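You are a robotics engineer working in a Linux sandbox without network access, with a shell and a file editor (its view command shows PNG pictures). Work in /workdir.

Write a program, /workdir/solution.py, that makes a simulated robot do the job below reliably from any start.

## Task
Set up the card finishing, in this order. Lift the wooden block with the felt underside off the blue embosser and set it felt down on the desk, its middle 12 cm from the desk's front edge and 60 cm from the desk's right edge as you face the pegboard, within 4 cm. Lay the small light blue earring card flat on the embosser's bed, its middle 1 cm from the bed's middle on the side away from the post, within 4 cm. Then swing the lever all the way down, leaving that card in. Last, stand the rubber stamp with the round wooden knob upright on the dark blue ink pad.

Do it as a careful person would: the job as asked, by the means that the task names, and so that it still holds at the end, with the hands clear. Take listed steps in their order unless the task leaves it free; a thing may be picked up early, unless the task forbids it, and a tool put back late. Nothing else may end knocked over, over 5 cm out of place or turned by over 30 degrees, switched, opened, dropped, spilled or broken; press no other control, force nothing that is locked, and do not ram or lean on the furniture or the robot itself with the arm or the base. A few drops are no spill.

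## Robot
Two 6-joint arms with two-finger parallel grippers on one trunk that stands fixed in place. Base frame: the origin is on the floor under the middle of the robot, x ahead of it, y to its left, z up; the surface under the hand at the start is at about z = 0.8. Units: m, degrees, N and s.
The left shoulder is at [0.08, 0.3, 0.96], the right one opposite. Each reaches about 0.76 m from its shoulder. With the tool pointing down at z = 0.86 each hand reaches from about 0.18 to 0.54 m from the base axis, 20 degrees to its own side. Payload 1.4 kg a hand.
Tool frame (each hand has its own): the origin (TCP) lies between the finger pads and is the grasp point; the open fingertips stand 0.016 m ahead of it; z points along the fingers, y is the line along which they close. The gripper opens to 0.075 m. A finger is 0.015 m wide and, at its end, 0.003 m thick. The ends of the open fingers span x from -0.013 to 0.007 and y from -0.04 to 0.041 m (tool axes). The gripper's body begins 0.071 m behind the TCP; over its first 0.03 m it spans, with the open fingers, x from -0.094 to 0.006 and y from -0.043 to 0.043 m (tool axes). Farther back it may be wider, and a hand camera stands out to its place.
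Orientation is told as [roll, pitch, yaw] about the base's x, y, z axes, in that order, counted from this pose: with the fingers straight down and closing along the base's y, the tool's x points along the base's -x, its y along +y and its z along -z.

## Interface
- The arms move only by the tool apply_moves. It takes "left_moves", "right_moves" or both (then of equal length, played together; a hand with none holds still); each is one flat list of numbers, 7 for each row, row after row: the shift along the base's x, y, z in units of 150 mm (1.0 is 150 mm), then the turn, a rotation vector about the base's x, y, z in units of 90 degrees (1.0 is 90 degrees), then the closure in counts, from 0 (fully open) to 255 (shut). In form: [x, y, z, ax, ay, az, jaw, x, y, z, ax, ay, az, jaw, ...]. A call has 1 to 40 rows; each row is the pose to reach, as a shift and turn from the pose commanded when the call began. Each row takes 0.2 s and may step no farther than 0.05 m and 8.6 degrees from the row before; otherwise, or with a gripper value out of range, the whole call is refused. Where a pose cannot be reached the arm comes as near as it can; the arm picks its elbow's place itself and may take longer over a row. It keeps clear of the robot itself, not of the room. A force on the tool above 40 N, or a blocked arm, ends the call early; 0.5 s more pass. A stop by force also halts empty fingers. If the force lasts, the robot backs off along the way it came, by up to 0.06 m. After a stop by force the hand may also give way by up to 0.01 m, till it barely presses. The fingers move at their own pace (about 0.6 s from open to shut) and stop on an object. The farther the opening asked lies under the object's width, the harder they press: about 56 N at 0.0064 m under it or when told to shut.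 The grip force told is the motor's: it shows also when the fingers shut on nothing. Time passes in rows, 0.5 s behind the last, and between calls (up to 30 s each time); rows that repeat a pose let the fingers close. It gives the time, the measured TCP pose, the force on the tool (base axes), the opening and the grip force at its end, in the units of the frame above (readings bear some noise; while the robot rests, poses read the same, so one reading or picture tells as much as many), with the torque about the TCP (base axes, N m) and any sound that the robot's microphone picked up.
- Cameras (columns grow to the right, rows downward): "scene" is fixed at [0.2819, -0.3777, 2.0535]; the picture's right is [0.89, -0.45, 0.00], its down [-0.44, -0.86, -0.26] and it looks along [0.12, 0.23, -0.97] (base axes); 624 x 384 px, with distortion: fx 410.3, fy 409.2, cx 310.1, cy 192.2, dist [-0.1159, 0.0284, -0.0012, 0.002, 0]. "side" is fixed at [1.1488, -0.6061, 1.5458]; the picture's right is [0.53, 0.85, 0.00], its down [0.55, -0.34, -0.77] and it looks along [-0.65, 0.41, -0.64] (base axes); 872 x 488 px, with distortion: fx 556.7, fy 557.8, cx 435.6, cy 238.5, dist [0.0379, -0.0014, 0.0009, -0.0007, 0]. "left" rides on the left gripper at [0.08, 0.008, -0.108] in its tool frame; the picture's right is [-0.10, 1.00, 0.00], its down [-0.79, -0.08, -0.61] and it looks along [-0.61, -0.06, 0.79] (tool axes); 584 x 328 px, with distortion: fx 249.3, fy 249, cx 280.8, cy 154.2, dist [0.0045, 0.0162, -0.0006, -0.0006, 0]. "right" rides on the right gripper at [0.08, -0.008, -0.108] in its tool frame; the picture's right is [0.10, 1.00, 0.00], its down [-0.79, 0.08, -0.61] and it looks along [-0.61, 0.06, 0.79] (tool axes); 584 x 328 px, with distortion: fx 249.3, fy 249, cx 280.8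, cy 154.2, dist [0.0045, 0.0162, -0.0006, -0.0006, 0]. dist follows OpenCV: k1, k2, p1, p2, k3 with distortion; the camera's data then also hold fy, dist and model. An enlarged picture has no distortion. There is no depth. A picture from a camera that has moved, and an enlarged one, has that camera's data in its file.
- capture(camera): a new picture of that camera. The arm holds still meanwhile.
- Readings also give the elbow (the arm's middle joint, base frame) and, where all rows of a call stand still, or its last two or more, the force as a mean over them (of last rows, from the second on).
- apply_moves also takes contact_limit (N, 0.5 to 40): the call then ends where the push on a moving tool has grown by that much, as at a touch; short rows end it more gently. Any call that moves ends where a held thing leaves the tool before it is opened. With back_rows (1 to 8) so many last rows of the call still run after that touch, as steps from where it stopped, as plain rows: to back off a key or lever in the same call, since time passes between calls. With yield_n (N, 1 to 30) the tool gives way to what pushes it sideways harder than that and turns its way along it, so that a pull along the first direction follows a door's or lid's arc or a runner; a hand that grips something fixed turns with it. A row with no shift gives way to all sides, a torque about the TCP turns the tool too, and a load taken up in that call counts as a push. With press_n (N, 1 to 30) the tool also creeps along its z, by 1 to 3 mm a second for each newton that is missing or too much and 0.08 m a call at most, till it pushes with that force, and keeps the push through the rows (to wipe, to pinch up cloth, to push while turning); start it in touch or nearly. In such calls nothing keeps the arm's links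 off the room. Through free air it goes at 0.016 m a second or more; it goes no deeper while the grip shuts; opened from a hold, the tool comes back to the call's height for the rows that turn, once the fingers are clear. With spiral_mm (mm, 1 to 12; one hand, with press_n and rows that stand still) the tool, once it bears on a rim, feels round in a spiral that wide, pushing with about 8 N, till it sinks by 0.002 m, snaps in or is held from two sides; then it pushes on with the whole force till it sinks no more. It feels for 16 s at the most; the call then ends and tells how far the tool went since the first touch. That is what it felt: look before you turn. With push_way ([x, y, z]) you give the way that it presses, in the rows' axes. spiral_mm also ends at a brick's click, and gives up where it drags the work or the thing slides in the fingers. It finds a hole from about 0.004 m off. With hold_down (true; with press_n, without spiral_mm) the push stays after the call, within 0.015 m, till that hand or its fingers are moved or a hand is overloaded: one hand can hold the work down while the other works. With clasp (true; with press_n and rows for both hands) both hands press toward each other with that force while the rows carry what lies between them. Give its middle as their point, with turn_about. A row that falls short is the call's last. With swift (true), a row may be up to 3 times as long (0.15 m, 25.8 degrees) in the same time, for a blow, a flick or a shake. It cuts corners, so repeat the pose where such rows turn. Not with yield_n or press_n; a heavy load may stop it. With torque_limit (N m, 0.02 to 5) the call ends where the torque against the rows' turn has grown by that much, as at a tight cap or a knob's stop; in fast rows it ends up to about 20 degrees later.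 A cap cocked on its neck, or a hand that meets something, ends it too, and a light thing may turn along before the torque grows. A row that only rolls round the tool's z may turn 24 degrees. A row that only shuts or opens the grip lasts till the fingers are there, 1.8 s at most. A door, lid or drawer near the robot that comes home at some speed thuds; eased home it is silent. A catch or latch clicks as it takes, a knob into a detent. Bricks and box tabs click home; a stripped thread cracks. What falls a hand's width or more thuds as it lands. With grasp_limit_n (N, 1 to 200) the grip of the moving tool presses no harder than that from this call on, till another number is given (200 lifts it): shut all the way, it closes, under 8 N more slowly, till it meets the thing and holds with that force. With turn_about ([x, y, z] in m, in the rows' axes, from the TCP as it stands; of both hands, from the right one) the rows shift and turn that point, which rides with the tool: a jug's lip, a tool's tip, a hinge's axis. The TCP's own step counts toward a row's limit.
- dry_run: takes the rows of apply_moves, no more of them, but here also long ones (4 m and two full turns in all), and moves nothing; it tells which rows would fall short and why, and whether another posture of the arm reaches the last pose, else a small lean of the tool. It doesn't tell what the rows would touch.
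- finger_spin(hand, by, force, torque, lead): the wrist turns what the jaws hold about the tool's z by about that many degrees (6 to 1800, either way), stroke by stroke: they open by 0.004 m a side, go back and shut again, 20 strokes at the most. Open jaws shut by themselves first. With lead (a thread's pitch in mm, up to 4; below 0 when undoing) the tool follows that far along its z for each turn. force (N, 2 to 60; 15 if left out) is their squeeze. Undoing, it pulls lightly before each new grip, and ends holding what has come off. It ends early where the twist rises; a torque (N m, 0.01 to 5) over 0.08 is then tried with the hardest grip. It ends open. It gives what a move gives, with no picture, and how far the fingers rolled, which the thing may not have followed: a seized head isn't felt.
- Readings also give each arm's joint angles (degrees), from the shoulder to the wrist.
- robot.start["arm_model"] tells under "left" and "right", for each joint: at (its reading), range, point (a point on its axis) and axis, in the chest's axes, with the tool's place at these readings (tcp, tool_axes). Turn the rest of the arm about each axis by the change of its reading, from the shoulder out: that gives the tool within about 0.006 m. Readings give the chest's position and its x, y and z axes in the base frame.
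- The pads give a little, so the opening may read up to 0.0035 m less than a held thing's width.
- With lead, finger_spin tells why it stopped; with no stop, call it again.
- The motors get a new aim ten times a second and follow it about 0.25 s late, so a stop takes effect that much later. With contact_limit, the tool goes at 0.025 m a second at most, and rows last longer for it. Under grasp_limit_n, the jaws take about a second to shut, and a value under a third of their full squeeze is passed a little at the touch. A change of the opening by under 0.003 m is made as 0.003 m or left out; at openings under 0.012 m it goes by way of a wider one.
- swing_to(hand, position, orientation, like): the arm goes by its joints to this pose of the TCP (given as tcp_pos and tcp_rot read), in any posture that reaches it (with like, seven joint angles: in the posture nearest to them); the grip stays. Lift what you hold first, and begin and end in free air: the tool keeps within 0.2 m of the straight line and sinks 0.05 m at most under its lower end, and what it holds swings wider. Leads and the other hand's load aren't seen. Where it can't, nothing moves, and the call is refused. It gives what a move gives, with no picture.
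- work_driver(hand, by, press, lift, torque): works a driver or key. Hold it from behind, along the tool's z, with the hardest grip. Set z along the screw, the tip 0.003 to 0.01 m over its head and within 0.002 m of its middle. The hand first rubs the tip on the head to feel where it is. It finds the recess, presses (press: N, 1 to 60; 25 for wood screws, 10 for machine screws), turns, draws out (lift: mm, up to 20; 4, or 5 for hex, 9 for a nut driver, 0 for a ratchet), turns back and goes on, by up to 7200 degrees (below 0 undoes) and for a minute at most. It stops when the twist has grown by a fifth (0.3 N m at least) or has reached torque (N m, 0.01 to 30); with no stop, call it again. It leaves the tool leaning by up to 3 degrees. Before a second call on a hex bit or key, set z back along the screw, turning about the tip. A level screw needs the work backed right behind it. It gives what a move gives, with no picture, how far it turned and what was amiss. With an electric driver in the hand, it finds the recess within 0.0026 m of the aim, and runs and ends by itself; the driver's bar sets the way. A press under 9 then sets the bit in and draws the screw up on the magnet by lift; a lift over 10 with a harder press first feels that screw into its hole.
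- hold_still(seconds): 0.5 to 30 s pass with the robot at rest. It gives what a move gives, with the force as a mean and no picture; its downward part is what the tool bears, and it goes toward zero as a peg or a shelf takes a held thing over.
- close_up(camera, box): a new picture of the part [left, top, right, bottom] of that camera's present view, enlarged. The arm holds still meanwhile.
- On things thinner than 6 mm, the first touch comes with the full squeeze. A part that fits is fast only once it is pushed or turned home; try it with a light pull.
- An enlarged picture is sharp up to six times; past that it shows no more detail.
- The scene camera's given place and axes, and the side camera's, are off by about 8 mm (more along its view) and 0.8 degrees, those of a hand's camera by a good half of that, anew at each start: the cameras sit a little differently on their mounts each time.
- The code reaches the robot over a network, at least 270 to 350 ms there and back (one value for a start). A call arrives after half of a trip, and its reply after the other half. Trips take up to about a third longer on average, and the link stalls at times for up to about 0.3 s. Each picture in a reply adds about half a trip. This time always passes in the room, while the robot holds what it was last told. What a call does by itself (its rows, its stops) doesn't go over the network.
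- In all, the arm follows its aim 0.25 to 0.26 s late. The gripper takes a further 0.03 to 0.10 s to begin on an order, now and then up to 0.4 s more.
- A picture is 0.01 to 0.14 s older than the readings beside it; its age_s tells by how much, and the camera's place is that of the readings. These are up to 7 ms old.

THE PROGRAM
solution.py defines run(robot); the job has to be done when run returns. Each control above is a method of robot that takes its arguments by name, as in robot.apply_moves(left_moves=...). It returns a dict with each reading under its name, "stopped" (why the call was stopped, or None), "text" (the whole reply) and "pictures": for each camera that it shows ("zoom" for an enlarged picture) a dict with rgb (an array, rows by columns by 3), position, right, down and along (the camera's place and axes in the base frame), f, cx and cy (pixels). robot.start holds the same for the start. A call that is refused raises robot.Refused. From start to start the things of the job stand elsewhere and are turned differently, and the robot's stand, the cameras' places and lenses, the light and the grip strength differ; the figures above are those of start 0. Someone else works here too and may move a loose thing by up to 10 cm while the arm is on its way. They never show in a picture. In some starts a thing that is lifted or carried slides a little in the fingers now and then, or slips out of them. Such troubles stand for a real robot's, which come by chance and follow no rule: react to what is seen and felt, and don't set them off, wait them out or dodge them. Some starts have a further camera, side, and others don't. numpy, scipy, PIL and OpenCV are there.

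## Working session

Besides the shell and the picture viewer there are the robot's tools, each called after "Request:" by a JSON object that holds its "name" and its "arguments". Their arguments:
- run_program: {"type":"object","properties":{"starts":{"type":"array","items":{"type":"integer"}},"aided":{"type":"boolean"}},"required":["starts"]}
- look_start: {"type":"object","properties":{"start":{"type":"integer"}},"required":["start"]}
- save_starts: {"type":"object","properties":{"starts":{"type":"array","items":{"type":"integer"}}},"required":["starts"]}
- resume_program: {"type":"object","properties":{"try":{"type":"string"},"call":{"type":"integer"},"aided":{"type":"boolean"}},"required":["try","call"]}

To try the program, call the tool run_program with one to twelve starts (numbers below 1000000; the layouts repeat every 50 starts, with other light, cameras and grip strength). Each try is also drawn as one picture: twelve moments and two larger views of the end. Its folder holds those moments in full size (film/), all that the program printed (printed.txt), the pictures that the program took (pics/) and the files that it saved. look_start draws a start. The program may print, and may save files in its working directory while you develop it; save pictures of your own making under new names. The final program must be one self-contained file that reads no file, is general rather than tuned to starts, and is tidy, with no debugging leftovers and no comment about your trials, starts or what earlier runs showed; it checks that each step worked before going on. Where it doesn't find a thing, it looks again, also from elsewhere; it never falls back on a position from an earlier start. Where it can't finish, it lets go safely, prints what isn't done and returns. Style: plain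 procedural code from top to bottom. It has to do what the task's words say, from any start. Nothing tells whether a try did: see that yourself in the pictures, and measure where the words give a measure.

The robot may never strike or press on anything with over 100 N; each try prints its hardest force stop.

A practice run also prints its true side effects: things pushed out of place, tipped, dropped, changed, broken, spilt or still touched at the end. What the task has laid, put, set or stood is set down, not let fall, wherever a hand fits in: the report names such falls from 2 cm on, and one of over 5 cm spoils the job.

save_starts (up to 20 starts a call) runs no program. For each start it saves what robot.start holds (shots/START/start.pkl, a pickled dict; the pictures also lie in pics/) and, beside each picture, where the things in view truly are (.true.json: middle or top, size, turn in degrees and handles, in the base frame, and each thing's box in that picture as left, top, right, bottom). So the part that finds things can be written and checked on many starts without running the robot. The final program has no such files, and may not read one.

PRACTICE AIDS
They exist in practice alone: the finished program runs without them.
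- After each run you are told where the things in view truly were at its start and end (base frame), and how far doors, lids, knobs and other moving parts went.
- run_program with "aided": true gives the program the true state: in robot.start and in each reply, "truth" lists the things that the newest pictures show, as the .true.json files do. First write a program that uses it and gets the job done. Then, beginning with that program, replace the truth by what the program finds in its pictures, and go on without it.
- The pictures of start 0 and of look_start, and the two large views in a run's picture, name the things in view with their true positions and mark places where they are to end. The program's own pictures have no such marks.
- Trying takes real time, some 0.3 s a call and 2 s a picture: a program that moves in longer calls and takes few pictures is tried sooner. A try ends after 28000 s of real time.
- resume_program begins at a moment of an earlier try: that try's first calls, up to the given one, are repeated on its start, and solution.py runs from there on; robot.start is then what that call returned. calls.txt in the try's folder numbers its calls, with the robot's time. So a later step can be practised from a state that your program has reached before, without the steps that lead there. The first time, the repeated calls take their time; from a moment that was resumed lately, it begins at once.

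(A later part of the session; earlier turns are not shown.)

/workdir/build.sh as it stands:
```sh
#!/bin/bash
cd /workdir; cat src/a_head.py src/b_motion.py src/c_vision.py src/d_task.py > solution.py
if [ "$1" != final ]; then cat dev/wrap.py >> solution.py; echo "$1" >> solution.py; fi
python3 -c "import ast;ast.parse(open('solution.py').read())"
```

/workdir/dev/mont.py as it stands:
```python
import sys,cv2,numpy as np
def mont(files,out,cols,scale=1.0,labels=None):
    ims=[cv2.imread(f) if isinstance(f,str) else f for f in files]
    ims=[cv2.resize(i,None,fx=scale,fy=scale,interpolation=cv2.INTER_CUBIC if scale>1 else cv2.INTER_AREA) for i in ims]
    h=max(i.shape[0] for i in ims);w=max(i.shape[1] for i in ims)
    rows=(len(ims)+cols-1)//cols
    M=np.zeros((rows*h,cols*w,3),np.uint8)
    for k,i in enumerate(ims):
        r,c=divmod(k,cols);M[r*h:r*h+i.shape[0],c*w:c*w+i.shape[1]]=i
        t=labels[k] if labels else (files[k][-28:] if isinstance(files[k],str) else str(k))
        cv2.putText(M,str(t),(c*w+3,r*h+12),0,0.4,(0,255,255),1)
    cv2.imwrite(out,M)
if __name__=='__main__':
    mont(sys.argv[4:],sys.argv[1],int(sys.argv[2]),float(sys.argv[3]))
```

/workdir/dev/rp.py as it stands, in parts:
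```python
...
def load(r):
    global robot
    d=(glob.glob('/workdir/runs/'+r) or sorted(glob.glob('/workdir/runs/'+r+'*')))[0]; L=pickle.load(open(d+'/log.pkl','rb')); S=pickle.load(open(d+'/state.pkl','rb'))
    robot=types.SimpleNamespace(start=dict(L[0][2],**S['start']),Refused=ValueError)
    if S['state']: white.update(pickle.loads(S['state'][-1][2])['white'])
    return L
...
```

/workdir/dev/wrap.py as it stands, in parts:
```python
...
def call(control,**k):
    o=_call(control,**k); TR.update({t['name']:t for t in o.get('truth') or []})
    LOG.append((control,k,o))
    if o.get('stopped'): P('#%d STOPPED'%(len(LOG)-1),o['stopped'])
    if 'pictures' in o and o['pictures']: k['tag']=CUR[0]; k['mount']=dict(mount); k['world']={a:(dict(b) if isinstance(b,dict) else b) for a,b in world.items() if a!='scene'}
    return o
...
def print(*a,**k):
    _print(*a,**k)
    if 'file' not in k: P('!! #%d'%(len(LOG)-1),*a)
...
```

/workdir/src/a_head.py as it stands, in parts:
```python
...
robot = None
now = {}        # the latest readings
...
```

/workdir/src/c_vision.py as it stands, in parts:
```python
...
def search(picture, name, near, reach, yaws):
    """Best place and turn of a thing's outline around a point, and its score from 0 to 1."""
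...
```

```bash
cd /workdir && cut -c1-150 runs/063_start187/log.txt | head -50; cat dev/one.py
```

```text
== look_round #0 t=0
 #3 travel left [112 595 1000] err [2 2 -2] q [-80   7   0  92  71  90   0]
 #6 travel right [112 -595 1000] err [3 -1 -1] q [-80   7   0  92  71  90   0]
 #7 edge scene front [295 125 800] true [290 -850 800]
 #7 edge scene RIGHT [484 -853 800] true [290 -850 800]
 #10 travel right [447 -82 948] err [-1 -3 1] q [ 29  35   0  65  66  85 -19]
 #11 grip 0.075 -> 0.075 0.1 
 #12 right sees embosser [514 3 797] y-1 tilt -0 -0 a0.82 v0.98 err [-1 3 -3] yaw -1
 #14 travel right [367 -297 860] err [-0 2 -2] q [ -7  15   0 116  49  90  82]
 #15 edge right front [293 -285 800] true [290 -850 800]
 first right [473 -858 800]
 #17 travel right [360 -807 860] err [1 2 5] q [-54  55   0  55  44  92 -86]
 #18 edge right RIGHT [379 -856 800] true [290 -850 800]
 #18 goal [413 -257 800]
== stand_stamp #18 t=50
 #22 travel right [112 -595 1000] err [1 -2 -2] q [-80   7   0  92  71  90   0]
 #24 grip 0.055 -> 0.0551 0.0 stamp[396 238 839] y119 t0
 #26 travel left [383 255 941] err [-0 2 3] q [  9  12   0  98  60  86 -26]
 #27 left sees stamp NONE
 #28 left sees stamp NONE
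 #29 left sees stamp NONE
!! #29 stand_stamp: no sight of the stamp
== let_go #29 t=72
 #31 grip 0.075 -> 0.075 0.1 
 #33 grip 0.075 -> 0.075 0.0 
== stand_stamp #33 t=78
 #35 travel left [112 595 1000] err [1 -2 -3] q [-80   7   0  93  71  90   0]
 #37 grip 0.055 -> 0.0551 0.1 stamp[396 238 839] y119 t0
 #39 travel left [383 254 941] err [0 2 3] q [  9  12   0  98  60  86 -26]
 #40 left sees stamp NONE
 #41 left sees stamp NONE
 #42 left sees stamp NONE
!! #42 stand_stamp: no sight of the stamp
== let_go #42 t=97
 #44 grip 0.075 -> 0.075 0.1 
 #46 grip 0.075 -> 0.075 0.0 
== stand_stamp #46 t=103
 #48 travel left [112 595 1000] err [1 -1 -4] q [-80   7   0  93  71  90   0]
 #50 grip 0.055 -> 0.0551 0.2 stamp[396 238 839] y119 t0
 #52 travel left [383 254 941] err [0 2 2] q [  9  12   0  99  60  86 -26]
 #53 left sees stamp NONE
 #54 left sees stamp NONE
 #55 left sees stamp NONE
!! #55 stand_stamp: no sight of the stamp
== let_go #55 t=122
 #57 grip 0.075 -> 0.075 0.0 
 #59 grip 0.075 -> 0.075 0.1 
== stand_stamp #59 t=128
 #61 travel left [112 595 1000] err [1 -0 -4] q [-80   7   0  93  71  90   0]
 #63 grip 0.055 -> 0.0551 0.1 stamp[396 238 839] y119 t0
# one logged picture with the fits made now
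exec(open('/workdir/dev/rp.py').read())
L=load(sys.argv[1]); i=int(sys.argv[2]); p,T=pic(L,i); name,r,near=L[i][1]['found'][int(sys.argv[3]) if len(sys.argv)>3 else 0]
print(name,'near',mm(near),'true',mm(true_pose(T,name)[0]),true_pose(T,name)[1],'mount',mount)
_fit=fit; C=[]
def fit(*a,**k):
    r=_fit(*a,**k); C.append(r); print('  from',mm(a[2]),a[3],'->',r and (mm(r['at']),round(r['yaw']),r['tilt'].round(),round(r['agree'],2),round(r['visible'],2))); return r
_s=search
def search(*a):
    r=_s(*a); print('  search %.2f'%r[0],mm(r[1]),r[2]); return r
q=unhidden(p,name); locate(q,name,near,.12); q['x']=q[SHAPES[name][0][0]]*.7+.3*q['free']
cv2.imwrite('dev/m1.png',np.hstack([show(p,[(name,r) for r in C]),show(q,key='x')]))
```

```bash
cd /workdir && python3 dev/one.py 063_start187 27
```

```text
stamp near [394 246 800] true [396 238 800] 119.0 mount {'right': array([ 0.002, -0.004,  0.002]), 'left': None}
  search 0.28 [432 126 800] -82.5
  search 0.20 [442 122 800] -45.0
  from [394 246 800] -57.61144107659152 -> None
```

View /workdir/dev/m1.png

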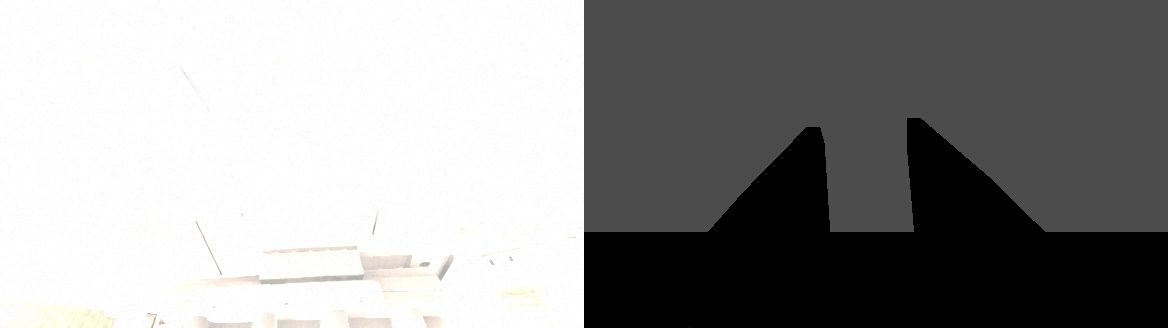

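```bash
cd /workdir && ls runs/063_start187/pics | grep png | tr '\n' ' '; python3 - <<'E'
import sys; sys.path.insert(0,'dev')
from mont import mont
import glob,cv2,json,numpy as np
fs=sorted(glob.glob('runs/063_start187/pics/*_left.png'))
print()
for f in fs: 
    im=cv2.imread(f); j=json.load(open(f[:-3]+'json')); print(f[-14:],im.mean().round(),(im.max(2)>=250).mean().round(2),{k:v for k,v in j.items() if k not in('right','down','along','dist','fy','cx','cy','f','model')} if f in fs[:2] else '')
mont(fs[:5]+[sorted(glob.glob('runs/063_start187/pics/*_scene.png'))[0]],'dev/m1.png',3,0.65)
E
```

```text
000_left.png 000_right.png 000_scene.png 000_side.png 009_scene.png 010_scene.png 015_right.png 019_right.png 023_right.png 030_scene.png 035_left.png 036_left.png 037_left.png 046_scene.png 051_left.png 052_left.png 053_left.png 062_scene.png 067_left.png 068_left.png 069_left.png 078_scene.png 083_left.png 084_left.png 085_left.png 094_scene.png 099_left.png 100_left.png 101_left.png 109_scene.png 114_left.png 115_left.png 116_left.png 124_scene.png 128_left.png 129_left.png 131_left.png 139_scene.png 
s/000_left.png 253.0 0.98 {'position': [0.3176, 0.3109, 0.9918], 'age_s': 0.036}
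s/035_left.png 253.0 0.97 {'position': [0.3068, 0.3188, 1.0352], 'age_s': 0.045}
s/036_left.png 253.0 0.98 
s/037_left.png 253.0 0.98 
s/051_left.png 252.0 0.97 
s/052_left.png 252.0 0.97 
s/053_left.png 254.0 0.99 
s/067_left.png 252.0 0.97 
s/068_left.png 253.0 0.97 
s/069_left.png 252.0 0.97 
s/083_left.png 253.0 0.98 
s/084_left.png 253.0 0.99 
s/085_left.png 253.0 0.98 
s/099_left.png 253.0 0.98 
s/100_left.png 253.0 0.97 
s/101_left.png 253.0 0.98 
s/114_left.png 253.0 0.98 
s/115_left.png 253.0 0.98 
s/116_left.png 253.0 0.98 
s/128_left.png 253.0 0.97 
s/129_left.png 253.0 0.98 
s/131_left.png 252.0 0.97 
```

View /workdir/dev/m1.png

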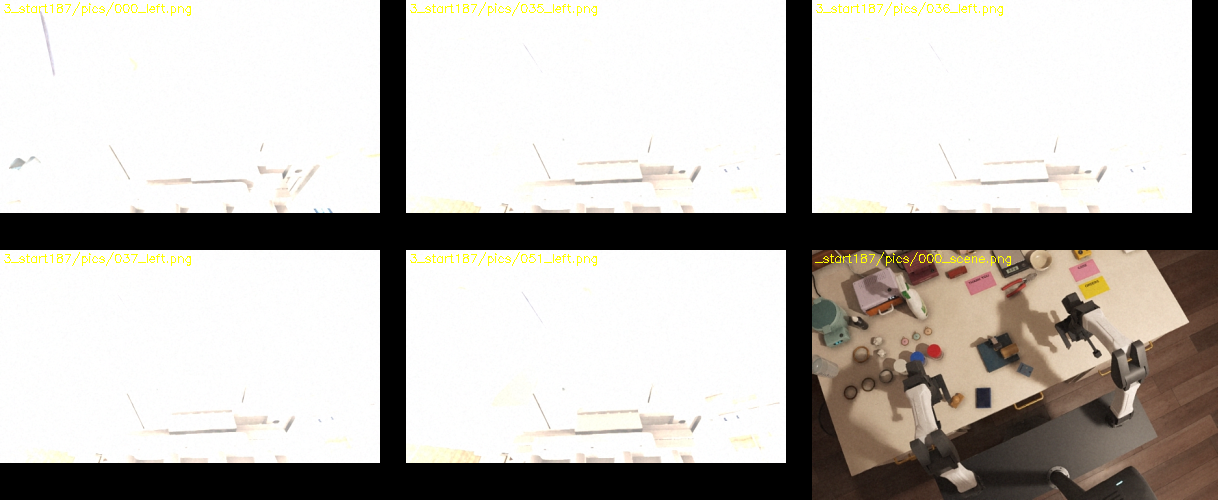

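```bash
cd /workdir && python3 - <<'E'
import glob,cv2,numpy as np,re
S={}
for f in glob.glob('runs/*/pics/000_*.png')+glob.glob('shots/*/pics/*.png'):
    s=re.search(r'(?:start|shots/)(\d+)',f).group(1); cam=f.split('_')[-1][:-4].split('/')[-1]
    if (s,cam) in S: continue
    im=cv2.imread(f); S[s,cam]=(im.mean(),(im.min(2)>=245).mean(),np.median(im))
for cam in ('left','right','scene','side'):
    A=sorted([(round(v[0]),round(v[1],2),k[0]) for k,v in S.items() if k[1]==cam]); print(cam,len(A),A[:3],A[len(A)//2],A[-5:])
E
cat > dev/probe2.txt <<'E'
def probe():
    def st(p): im=p['rgb']; return '%s mean %.0f sat %.2f'%(im.shape,im.mean(),(im.min(2)>=245).mean())
    print('start',st(robot.start['pictures']['left']))
    for box in ([0,0,584,328],[10,6,574,322],[146,0,438,164],[180,50,400,174]):
        try: print(box,st(call('close_up',camera='left',box=box)['pictures']['zoom']))
        except robot.Refused as e: print(box,e)
    print('capture',st(call('capture',camera='left')['pictures']['left']))
    print(now['text'][-400:])
ONLY="probe()"
E
./build.sh "$(cat dev/probe2.txt)"
```

```text
left 93 [(103, np.float64(0.0), '179'), (108, np.float64(0.0), '171'), (111, np.float64(0.0), '12')] (135, np.float64(0.0), '28') [(163, np.float64(0.0), '68'), (165, np.float64(0.0), '174'), (166, np.float64(0.0), '4'), (170, np.float64(0.0), '162'), (253, np.float64(0.97), '187')]
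right 93 [(100, np.float64(0.0), '159'), (109, np.float64(0.0), '4'), (112, np.float64(0.0), '36')] (138, np.float64(0.0), '166') [(167, np.float64(0.0), '26'), (170, np.float64(0.33), '10'), (171, np.float64(0.0), '8'), (173, np.float64(0.0), '169'), (182, np.float64(0.14), '62')]
scene 93 [(78, np.float64(0.0), '176'), (90, np.float64(0.0), '167'), (92, np.float64(0.0), '14')] (110, np.float64(0.0), '38') [(129, np.float64(0.0), '75'), (129, np.float64(0.01), '158'), (130, np.float64(0.0), '162'), (132, np.float64(0.02), '200'), (137, np.float64(0.03), '16')]
side 93 [(85, np.float64(0.0), '20'), (90, np.float64(0.0), '28'), (91, np.float64(0.0), '12')] (119, np.float64(0.0), '50') [(144, np.float64(0.05), '26'), (144, np.float64(0.09), '202'), (148, np.float64(0.0), '75'), (149, np.float64(0.21), '174'), (152, np.float64(0.15), '183')]
```

Request:
{"name": "run_program", "arguments": {"starts": [187], "aided": true}}

```text
start 187: the program ran to its end; ended at 3 s after 5 calls; force stops 0; side effects: none; picture: runs/064_start187/film.png
truly, at the start (base frame, m): felt wiping block middle [0.495, -0.045, 0.829], turned -90.0 degrees; desk front top [0.43, -0.05, 0.8], turned -90.0 degrees; earring card middle [0.4, -0.073, 0.8], turned 130.0 degrees; embosser bed top [0.51, 0.0, 0.812], turned -90.0 degrees; embosser lever middle [0.534, 0.0, 0.88], turned to -0.0 degrees (shut 0.0, open 45.0); rubber stamp middle [0.396, 0.238, 0.839], turned 119.0 degrees; ink pad middle [0.362, 0.134, 0.807], turned -23.0 degrees; blue jar lid middle [0.615, 0.315, 0.867], turned -90.0 degrees; blue bead jar middle [0.615, 0.315, 0.835], turned -90.0 degrees; red jar lid middle [0.615, 0.24, 0.867], turned -90.0 degrees; red bead jar middle [0.615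, 0.24, 0.835], turned -90.0 degrees; white jar lid middle [0.615, 0.39, 0.867], turned -90.0 degrees; white bead jar middle [0.615, 0.39, 0.835], turned -90.0 degrees; bangle middle [0.62, 0.48, 0.803], turned -90.0 degrees; index card middle [0.615, -0.52, 0.801], turned -90.0 degrees; card embosser middle [0.515, 0.0, 0.821], turned -90.0 degrees
truly, at the end (base frame, m): felt wiping block middle [0.495, -0.045, 0.829], turned -90.0 degrees; desk front top [0.43, -0.05, 0.8], turned -90.0 degrees; earring card middle [0.4, -0.073, 0.8], turned 130.0 degrees; embosser bed top [0.51, 0.0, 0.812], turned -90.0 degrees; embosser lever middle [0.534, 0.0, 0.88], turned to -0.0 degrees (shut 0.0, open 45.0); rubber stamp middle [0.396, 0.238, 0.839], turned 119.0 degrees; ink pad middle [0.362, 0.134, 0.807], turned -23.0 degrees; blue jar lid middle [0.615, 0.315, 0.867], turned -90.0 degrees; blue bead jar middle [0.615, 0.315, 0.835], turned -90.0 degrees; red jar lid middle [0.615, 0.24, 0.867], turned -90.0 degrees; red bead jar middle [0.615, 0.24, 0.835], turned -90.0 degrees; white jar lid middle [0.615, 0.39, 0.867], turned -90.0 degrees; white bead jar middle [0.615, 0.39, 0.835], turned -90.0 degrees; bangle middle [0.62, 0.48, 0.803], turned -90.0 degrees; index card middle [0.615, -0.52, 0.801], turned -90.0 degrees; card embosser middle [0.515, 0.0, 0.821], turned -90.0 degrees
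truly, parts that move: embosser lever turns from 0 (shut) to 45 (open) degrees: -0 at the start, -0 to -0 on the way, -0 at the end
start (328, 584, 3) mean 253 sat 0.97
[0, 0, 584, 328] (327, 584, 3) mean 253 sat 0.98
[10, 6, 574, 322] (327, 584, 3) mean 253 sat 0.97
[146, 0, 438, 164] (327, 584, 3) mean 254 sat 1.00
[180, 50, 400, 174] (327, 584, 3) mean 254 sat 1.00
capture (328, 584, 3) mean 254 sat 0.98
taken
```

Request:
{"name": "save_starts", "arguments": {"starts": [137,237,287,337,387,437,487,537,587,637,203,204,205,206,207,208,209,210,211,212]}}

```text
shots/137: start.pkl, pics/000_scene.true.json, pics/000_right.true.json, pics/000_left.true.json, pics/000_side.true.json
shots/237: start.pkl, pics/000_scene.true.json, pics/000_right.true.json, pics/000_left.true.json, pics/000_side.true.json
shots/287: start.pkl, pics/000_scene.true.json, pics/000_right.true.json, pics/000_left.true.json, pics/000_side.true.json
shots/337: start.pkl, pics/000_scene.true.json, pics/000_right.true.json, pics/000_left.true.json, pics/000_side.true.json
shots/387: start.pkl, pics/000_scene.true.json, pics/000_right.true.json, pics/000_left.true.json, pics/000_side.true.json
shots/437: start.pkl, pics/000_scene.true.json, pics/000_right.true.json, pics/000_left.true.json, pics/000_side.true.json
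shots/487: start.pkl, pics/000_scene.true.json, pics/000_right.true.json, pics/000_left.true.json, pics/000_side.true.json
shots/537: start.pkl, pics/000_scene.true.json, pics/000_right.true.json, pics/000_left.true.json, pics/000_side.true.json
shots/587: start.pkl, pics/000_scene.true.json, pics/000_right.true.json, pics/000_left.true.json, pics/000_side.true.json
shots/637: start.pkl, pics/000_scene.true.json, pics/000_right.true.json, pics/000_left.true.json, pics/000_side.true.json
shots/203: start.pkl, pics/000_scene.true.json, pics/000_right.true.json, pics/000_left.true.json, pics/000_side.true.json
shots/204: start.pkl, pics/000_scene.true.json, pics/000_right.true.json, pics/000_left.true.json, pics/000_side.true.json
shots/205: start.pkl, pics/000_scene.true.json, pics/000_right.true.json, pics/000_left.true.json, pics/000_side.true.json
shots/206: start.pkl, pics/000_scene.true.json, pics/000_right.true.json, pics/000_left.true.json, pics/000_side.true.json
shots/207: start.pkl, pics/000_scene.true.json, pics/000_right.true.json, pics/000_left.true.json, pics/000_side.true.json
shots/208: start.pkl, pics/000_scene.true.json, pics/000_right.true.json, pics/000_left.true.json, pics/000_side.true.json
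shots/209: start.pkl, pics/000_scene.true.json, pics/000_right.true.json, pics/000_left.true.json, pics/000_side.true.json
shots/210: start.pkl, pics/000_scene.true.json, pics/000_right.true.json, pics/000_left.true.json, pics/000_side.true.json
shots/211: start.pkl, pics/000_scene.true.json, pics/000_right.true.json, pics/000_left.true.json, pics/000_side.true.json
shots/212: start.pkl, pics/000_scene.true.json, pics/000_right.true.json, pics/000_left.true.json, pics/000_side.true.json
```

```bash
cd /workdir && cat > dev/t_sat.py <<'E'
import glob,cv2,numpy as np,re
S={}
for f in glob.glob('runs/*/pics/000_*.png')+glob.glob('shots/*/pics/*.png'):
    s=re.search(r'(?:start|shots/)(\d+)',f).group(1); cam=f.split('_')[-1][:-4].split('/')[-1]
    if (s,cam) in S: continue
    im=cv2.imread(f); S[s,cam]=(im.mean(),float((im.min(2)>=245).mean()),np.median(im))
for cam in ('left','right','scene'):
    A=sorted([(round(v[0]),round(v[1],2),k[0]) for k,v in S.items() if k[1]==cam]); print(cam,len(A),A[:2],A[len(A)//2],A[-5:])
E
python3 dev/t_sat.py
```

```text
left 113 [(96, 0.0, '587'), (103, 0.0, '179')] (134, 0.0, '35') [(163, 0.0, '68'), (165, 0.0, '174'), (166, 0.0, '4'), (170, 0.0, '162'), (253, 0.97, '187')]
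right 113 [(100, 0.0, '159'), (105, 0.0, '587')] (138, 0.0, '120') [(167, 0.0, '26'), (170, 0.33, '10'), (171, 0.0, '8'), (173, 0.0, '169'), (182, 0.14, '62')]
scene 113 [(78, 0.0, '176'), (89, 0.0, '587')] (109, 0.0, '113') [(130, 0.0, '162'), (132, 0.01, '337'), (132, 0.02, '200'), (134, 0.04, '212'), (137, 0.03, '16')]
```

Request:
{"name": "save_starts", "arguments": {"starts": [1000,1001,1002,1003,1004,1005,1006,1007,1008,1009,1010,1011,1012,1013,1014,1015,1016,1017,1018,1019]}}

```text
shots/1000: start.pkl, pics/000_scene.true.json, pics/000_right.true.json, pics/000_left.true.json, pics/000_side.true.json
shots/1001: start.pkl, pics/000_scene.true.json, pics/000_right.true.json, pics/000_left.true.json, pics/000_side.true.json
shots/1002: start.pkl, pics/000_scene.true.json, pics/000_right.true.json, pics/000_left.true.json, pics/000_side.true.json
shots/1003: start.pkl, pics/000_scene.true.json, pics/000_right.true.json, pics/000_left.true.json, pics/000_side.true.json
shots/1004: start.pkl, pics/000_scene.true.json, pics/000_right.true.json, pics/000_left.true.json, pics/000_side.true.json
shots/1005: start.pkl, pics/000_scene.true.json, pics/000_right.true.json, pics/000_left.true.json, pics/000_side.true.json
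shots/1006: start.pkl, pics/000_scene.true.json, pics/000_right.true.json, pics/000_left.true.json, pics/000_side.true.json
shots/1007: start.pkl, pics/000_scene.true.json, pics/000_right.true.json, pics/000_left.true.json, pics/000_side.true.json
shots/1008: start.pkl, pics/000_scene.true.json, pics/000_right.true.json, pics/000_left.true.json, pics/000_side.true.json
shots/1009: start.pkl, pics/000_scene.true.json, pics/000_right.true.json, pics/000_left.true.json, pics/000_side.true.json
shots/1010: start.pkl, pics/000_scene.true.json, pics/000_right.true.json, pics/000_left.true.json, pics/000_side.true.json
shots/1011: start.pkl, pics/000_scene.true.json, pics/000_right.true.json, pics/000_left.true.json, pics/000_side.true.json
shots/1012: start.pkl, pics/000_scene.true.json, pics/000_right.true.json, pics/000_left.true.json, pics/000_side.true.json
shots/1013: start.pkl, pics/000_scene.true.json, pics/000_right.true.json, pics/000_left.true.json, pics/000_side.true.json
shots/1014: start.pkl, pics/000_scene.true.json, pics/000_right.true.json, pics/000_left.true.json, pics/000_side.true.json
shots/1015: start.pkl, pics/000_scene.true.json, pics/000_right.true.json, pics/000_left.true.json, pics/000_side.true.json
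shots/1016: start.pkl, pics/000_scene.true.json, pics/000_right.true.json, pics/000_left.true.json, pics/000_side.true.json
shots/1017: start.pkl, pics/000_scene.true.json, pics/000_right.true.json, pics/000_left.true.json, pics/000_side.true.json
shots/1018: start.pkl, pics/000_scene.true.json, pics/000_right.true.json, pics/000_left.true.json, pics/000_side.true.json
shots/1019: start.pkl, pics/000_scene.true.json, pics/000_right.true.json, pics/000_left.true.json, pics/000_side.true.json
```

Request:
{"name": "save_starts", "arguments": {"starts": [1020,1021,1022,1023,1024,1025,1026,1027,1028,1029,1030,1031,1032,1033,1034,1035,1036,1037,1038,1039]}}

```text
shots/1020: start.pkl, pics/000_scene.true.json, pics/000_right.true.json, pics/000_left.true.json, pics/000_side.true.json
shots/1021: start.pkl, pics/000_scene.true.json, pics/000_right.true.json, pics/000_left.true.json, pics/000_side.true.json
shots/1022: start.pkl, pics/000_scene.true.json, pics/000_right.true.json, pics/000_left.true.json, pics/000_side.true.json
shots/1023: start.pkl, pics/000_scene.true.json, pics/000_right.true.json, pics/000_left.true.json, pics/000_side.true.json
shots/1024: start.pkl, pics/000_scene.true.json, pics/000_right.true.json, pics/000_left.true.json, pics/000_side.true.json
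shots/1025: start.pkl, pics/000_scene.true.json, pics/000_right.true.json, pics/000_left.true.json, pics/000_side.true.json
shots/1026: start.pkl, pics/000_scene.true.json, pics/000_right.true.json, pics/000_left.true.json, pics/000_side.true.json
shots/1027: start.pkl, pics/000_scene.true.json, pics/000_right.true.json, pics/000_left.true.json, pics/000_side.true.json
shots/1028: start.pkl, pics/000_scene.true.json, pics/000_right.true.json, pics/000_left.true.json, pics/000_side.true.json
shots/1029: start.pkl, pics/000_scene.true.json, pics/000_right.true.json, pics/000_left.true.json, pics/000_side.true.json
shots/1030: start.pkl, pics/000_scene.true.json, pics/000_right.true.json, pics/000_left.true.json, pics/000_side.true.json
shots/1031: start.pkl, pics/000_scene.true.json, pics/000_right.true.json, pics/000_left.true.json, pics/000_side.true.json
shots/1032: start.pkl, pics/000_scene.true.json, pics/000_right.true.json, pics/000_left.true.json, pics/000_side.true.json
shots/1033: start.pkl, pics/000_scene.true.json, pics/000_right.true.json, pics/000_left.true.json, pics/000_side.true.json
shots/1034: start.pkl, pics/000_scene.true.json, pics/000_right.true.json, pics/000_left.true.json, pics/000_side.true.json
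shots/1035: start.pkl, pics/000_scene.true.json, pics/000_right.true.json, pics/000_left.true.json, pics/000_side.true.json
shots/1036: start.pkl, pics/000_scene.true.json, pics/000_right.true.json, pics/000_left.true.json, pics/000_side.true.json
shots/1037: start.pkl, pics/000_scene.true.json, pics/000_right.true.json, pics/000_left.true.json, pics/000_side.true.json
shots/1038: start.pkl, pics/000_scene.true.json, pics/000_right.true.json, pics/000_left.true.json, pics/000_side.true.json
shots/1039: start.pkl, pics/000_scene.true.json, pics/000_right.true.json, pics/000_left.true.json, pics/000_side.true.json
```

Request:
{"name": "save_starts", "arguments": {"starts": [1050,1051,1052,1053,1054,1055,1056,1057,1058,1059,1060,1061,1062,1063,1064,1065,1066,1067,1068,1069]}}

```text
shots/1050: start.pkl, pics/000_scene.true.json, pics/000_right.true.json, pics/000_left.true.json, pics/000_side.true.json
shots/1051: start.pkl, pics/000_scene.true.json, pics/000_right.true.json, pics/000_left.true.json, pics/000_side.true.json
shots/1052: start.pkl, pics/000_scene.true.json, pics/000_right.true.json, pics/000_left.true.json, pics/000_side.true.json
shots/1053: start.pkl, pics/000_scene.true.json, pics/000_right.true.json, pics/000_left.true.json, pics/000_side.true.json
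shots/1054: start.pkl, pics/000_scene.true.json, pics/000_right.true.json, pics/000_left.true.json, pics/000_side.true.json
shots/1055: start.pkl, pics/000_scene.true.json, pics/000_right.true.json, pics/000_left.true.json, pics/000_side.true.json
shots/1056: start.pkl, pics/000_scene.true.json, pics/000_right.true.json, pics/000_left.true.json, pics/000_side.true.json
shots/1057: start.pkl, pics/000_scene.true.json, pics/000_right.true.json, pics/000_left.true.json, pics/000_side.true.json
shots/1058: start.pkl, pics/000_scene.true.json, pics/000_right.true.json, pics/000_left.true.json, pics/000_side.true.json
shots/1059: start.pkl, pics/000_scene.true.json, pics/000_right.true.json, pics/000_left.true.json, pics/000_side.true.json
shots/1060: start.pkl, pics/000_scene.true.json, pics/000_right.true.json, pics/000_left.true.json, pics/000_side.true.json
shots/1061: start.pkl, pics/000_scene.true.json, pics/000_right.true.json, pics/000_left.true.json, pics/000_side.true.json
shots/1062: start.pkl, pics/000_scene.true.json, pics/000_right.true.json, pics/000_left.true.json, pics/000_side.true.json
shots/1063: start.pkl, pics/000_scene.true.json, pics/000_right.true.json, pics/000_left.true.json, pics/000_side.true.json
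shots/1064: start.pkl, pics/000_scene.true.json, pics/000_right.true.json, pics/000_left.true.json, pics/000_side.true.json
shots/1065: start.pkl, pics/000_scene.true.json, pics/000_right.true.json, pics/000_left.true.json, pics/000_side.true.json
shots/1066: start.pkl, pics/000_scene.true.json, pics/000_right.true.json, pics/000_left.true.json, pics/000_side.true.json
shots/1067: start.pkl, pics/000_scene.true.json, pics/000_right.true.json, pics/000_left.true.json, pics/000_side.true.json
shots/1068: start.pkl, pics/000_scene.true.json, pics/000_right.true.json, pics/000_left.true.json, pics/000_side.true.json
shots/1069: start.pkl, pics/000_scene.true.json, pics/000_right.true.json, pics/000_left.true.json, pics/000_side.true.json
```

Request:
{"name": "save_starts", "arguments": {"starts": [1070,1071,1072,1073,1074,1075,1076,1077,1078,1079,1080,1081,1082,1083,1084,1085,1086,1087,1088,1089]}}

```text
shots/1070: start.pkl, pics/000_scene.true.json, pics/000_right.true.json, pics/000_left.true.json, pics/000_side.true.json
shots/1071: start.pkl, pics/000_scene.true.json, pics/000_right.true.json, pics/000_left.true.json, pics/000_side.true.json
shots/1072: start.pkl, pics/000_scene.true.json, pics/000_right.true.json, pics/000_left.true.json, pics/000_side.true.json
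shots/1073: start.pkl, pics/000_scene.true.json, pics/000_right.true.json, pics/000_left.true.json, pics/000_side.true.json
shots/1074: start.pkl, pics/000_scene.true.json, pics/000_right.true.json, pics/000_left.true.json, pics/000_side.true.json
shots/1075: start.pkl, pics/000_scene.true.json, pics/000_right.true.json, pics/000_left.true.json, pics/000_side.true.json
shots/1076: start.pkl, pics/000_scene.true.json, pics/000_right.true.json, pics/000_left.true.json, pics/000_side.true.json
shots/1077: start.pkl, pics/000_scene.true.json, pics/000_right.true.json, pics/000_left.true.json, pics/000_side.true.json
shots/1078: start.pkl, pics/000_scene.true.json, pics/000_right.true.json, pics/000_left.true.json, pics/000_side.true.json
shots/1079: start.pkl, pics/000_scene.true.json, pics/000_right.true.json, pics/000_left.true.json, pics/000_side.true.json
shots/1080: start.pkl, pics/000_scene.true.json, pics/000_right.true.json, pics/000_left.true.json, pics/000_side.true.json
shots/1081: start.pkl, pics/000_scene.true.json, pics/000_right.true.json, pics/000_left.true.json, pics/000_side.true.json
shots/1082: start.pkl, pics/000_scene.true.json, pics/000_right.true.json, pics/000_left.true.json, pics/000_side.true.json
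shots/1083: start.pkl, pics/000_scene.true.json, pics/000_right.true.json, pics/000_left.true.json, pics/000_side.true.json
shots/1084: start.pkl, pics/000_scene.true.json, pics/000_right.true.json, pics/000_left.true.json, pics/000_side.true.json
shots/1085: start.pkl, pics/000_scene.true.json, pics/000_right.true.json, pics/000_left.true.json, pics/000_side.true.json
shots/1086: start.pkl, pics/000_scene.true.json, pics/000_right.true.json, pics/000_left.true.json, pics/000_side.true.json
shots/1087: start.pkl, pics/000_scene.true.json, pics/000_right.true.json, pics/000_left.true.json, pics/000_side.true.json
shots/1088: start.pkl, pics/000_scene.true.json, pics/000_right.true.json, pics/000_left.true.json, pics/000_side.true.json
shots/1089: start.pkl, pics/000_scene.true.json, pics/000_right.true.json, pics/000_left.true.json, pics/000_side.true.json
```

Request:
{"name": "save_starts", "arguments": {"starts": [1100,1101,1102,1103,1104,1105,1106,1107,1108,1109,1110,1111,1112,1113,1114,1115,1116,1117,1118,1119]}}

```text
shots/1100: start.pkl, pics/000_scene.true.json, pics/000_right.true.json, pics/000_left.true.json, pics/000_side.true.json
shots/1101: start.pkl, pics/000_scene.true.json, pics/000_right.true.json, pics/000_left.true.json, pics/000_side.true.json
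shots/1102: start.pkl, pics/000_scene.true.json, pics/000_right.true.json, pics/000_left.true.json, pics/000_side.true.json
shots/1103: start.pkl, pics/000_scene.true.json, pics/000_right.true.json, pics/000_left.true.json, pics/000_side.true.json
shots/1104: start.pkl, pics/000_scene.true.json, pics/000_right.true.json, pics/000_left.true.json, pics/000_side.true.json
shots/1105: start.pkl, pics/000_scene.true.json, pics/000_right.true.json, pics/000_left.true.json, pics/000_side.true.json
shots/1106: start.pkl, pics/000_scene.true.json, pics/000_right.true.json, pics/000_left.true.json, pics/000_side.true.json
shots/1107: start.pkl, pics/000_scene.true.json, pics/000_right.true.json, pics/000_left.true.json, pics/000_side.true.json
shots/1108: start.pkl, pics/000_scene.true.json, pics/000_right.true.json, pics/000_left.true.json, pics/000_side.true.json
shots/1109: start.pkl, pics/000_scene.true.json, pics/000_right.true.json, pics/000_left.true.json, pics/000_side.true.json
shots/1110: start.pkl, pics/000_scene.true.json, pics/000_right.true.json, pics/000_left.true.json, pics/000_side.true.json
shots/1111: start.pkl, pics/000_scene.true.json, pics/000_right.true.json, pics/000_left.true.json, pics/000_side.true.json
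shots/1112: start.pkl, pics/000_scene.true.json, pics/000_right.true.json, pics/000_left.true.json, pics/000_side.true.json
shots/1113: start.pkl, pics/000_scene.true.json, pics/000_right.true.json, pics/000_left.true.json, pics/000_side.true.json
shots/1114: start.pkl, pics/000_scene.true.json, pics/000_right.true.json, pics/000_left.true.json, pics/000_side.true.json
shots/1115: start.pkl, pics/000_scene.true.json, pics/000_right.true.json, pics/000_left.true.json, pics/000_side.true.json
shots/1116: start.pkl, pics/000_scene.true.json, pics/000_right.true.json, pics/000_left.true.json, pics/000_side.true.json
shots/1117: start.pkl, pics/000_scene.true.json, pics/000_right.true.json, pics/000_left.true.json, pics/000_side.true.json
shots/1118: start.pkl, pics/000_scene.true.json, pics/000_right.true.json, pics/000_left.true.json, pics/000_side.true.json
shots/1119: start.pkl, pics/000_scene.true.json, pics/000_right.true.json, pics/000_left.true.json, pics/000_side.true.json
```

Request:
{"name": "save_starts", "arguments": {"starts": [1120,1121,1122,1123,1124,1125,1126,1127,1128,1129,1130,1131,1132,1133,1134,1135,1136,1137,1138,1139]}}

```text
shots/1120: start.pkl, pics/000_scene.true.json, pics/000_right.true.json, pics/000_left.true.json, pics/000_side.true.json
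shots/1121: start.pkl, pics/000_scene.true.json, pics/000_right.true.json, pics/000_left.true.json, pics/000_side.true.json
shots/1122: start.pkl, pics/000_scene.true.json, pics/000_right.true.json, pics/000_left.true.json, pics/000_side.true.json
shots/1123: start.pkl, pics/000_scene.true.json, pics/000_right.true.json, pics/000_left.true.json, pics/000_side.true.json
shots/1124: start.pkl, pics/000_scene.true.json, pics/000_right.true.json, pics/000_left.true.json, pics/000_side.true.json
shots/1125: start.pkl, pics/000_scene.true.json, pics/000_right.true.json, pics/000_left.true.json, pics/000_side.true.json
shots/1126: start.pkl, pics/000_scene.true.json, pics/000_right.true.json, pics/000_left.true.json, pics/000_side.true.json
shots/1127: start.pkl, pics/000_scene.true.json, pics/000_right.true.json, pics/000_left.true.json, pics/000_side.true.json
shots/1128: start.pkl, pics/000_scene.true.json, pics/000_right.true.json, pics/000_left.true.json, pics/000_side.true.json
shots/1129: start.pkl, pics/000_scene.true.json, pics/000_right.true.json, pics/000_left.true.json, pics/000_side.true.json
shots/1130: start.pkl, pics/000_scene.true.json, pics/000_right.true.json, pics/000_left.true.json, pics/000_side.true.json
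shots/1131: start.pkl, pics/000_scene.true.json, pics/000_right.true.json, pics/000_left.true.json, pics/000_side.true.json
shots/1132: start.pkl, pics/000_scene.true.json, pics/000_right.true.json, pics/000_left.true.json, pics/000_side.true.json
shots/1133: start.pkl, pics/000_scene.true.json, pics/000_right.true.json, pics/000_left.true.json, pics/000_side.true.json
shots/1134: start.pkl, pics/000_scene.true.json, pics/000_right.true.json, pics/000_left.true.json, pics/000_side.true.json
shots/1135: start.pkl, pics/000_scene.true.json, pics/000_right.true.json, pics/000_left.true.json, pics/000_side.true.json
shots/1136: start.pkl, pics/000_scene.true.json, pics/000_right.true.json, pics/000_left.true.json, pics/000_side.true.json
shots/1137: start.pkl, pics/000_scene.true.json, pics/000_right.true.json, pics/000_left.true.json, pics/000_side.true.json
shots/1138: start.pkl, pics/000_scene.true.json, pics/000_right.true.json, pics/000_left.true.json, pics/000_side.true.json
shots/1139: start.pkl, pics/000_scene.true.json, pics/000_right.true.json, pics/000_left.true.json, pics/000_side.true.json
```

```bash
cd /workdir && python3 dev/t_sat.py
```

```text
left 233 [(96, 0.0, '587'), (99, 0.0, '1118')] (132, 0.0, '188') [(166, 0.04, '1052'), (167, 0.0, '1006'), (170, 0.0, '162'), (182, 0.26, '1075'), (253, 0.97, '187')]
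right 233 [(100, 0.0, '159'), (105, 0.0, '587')] (138, 0.0, '120') [(174, 0.08, '1005'), (175, 0.19, '1070'), (176, 0.25, '1114'), (180, 0.23, '1008'), (182, 0.14, '62')]
scene 233 [(72, 0.0, '1069'), (78, 0.0, '176')] (110, 0.0, '1125') [(132, 0.02, '200'), (134, 0.04, '212'), (135, 0.0, '1121'), (137, 0.03, '16'), (140, 0.01, '1102')]
```

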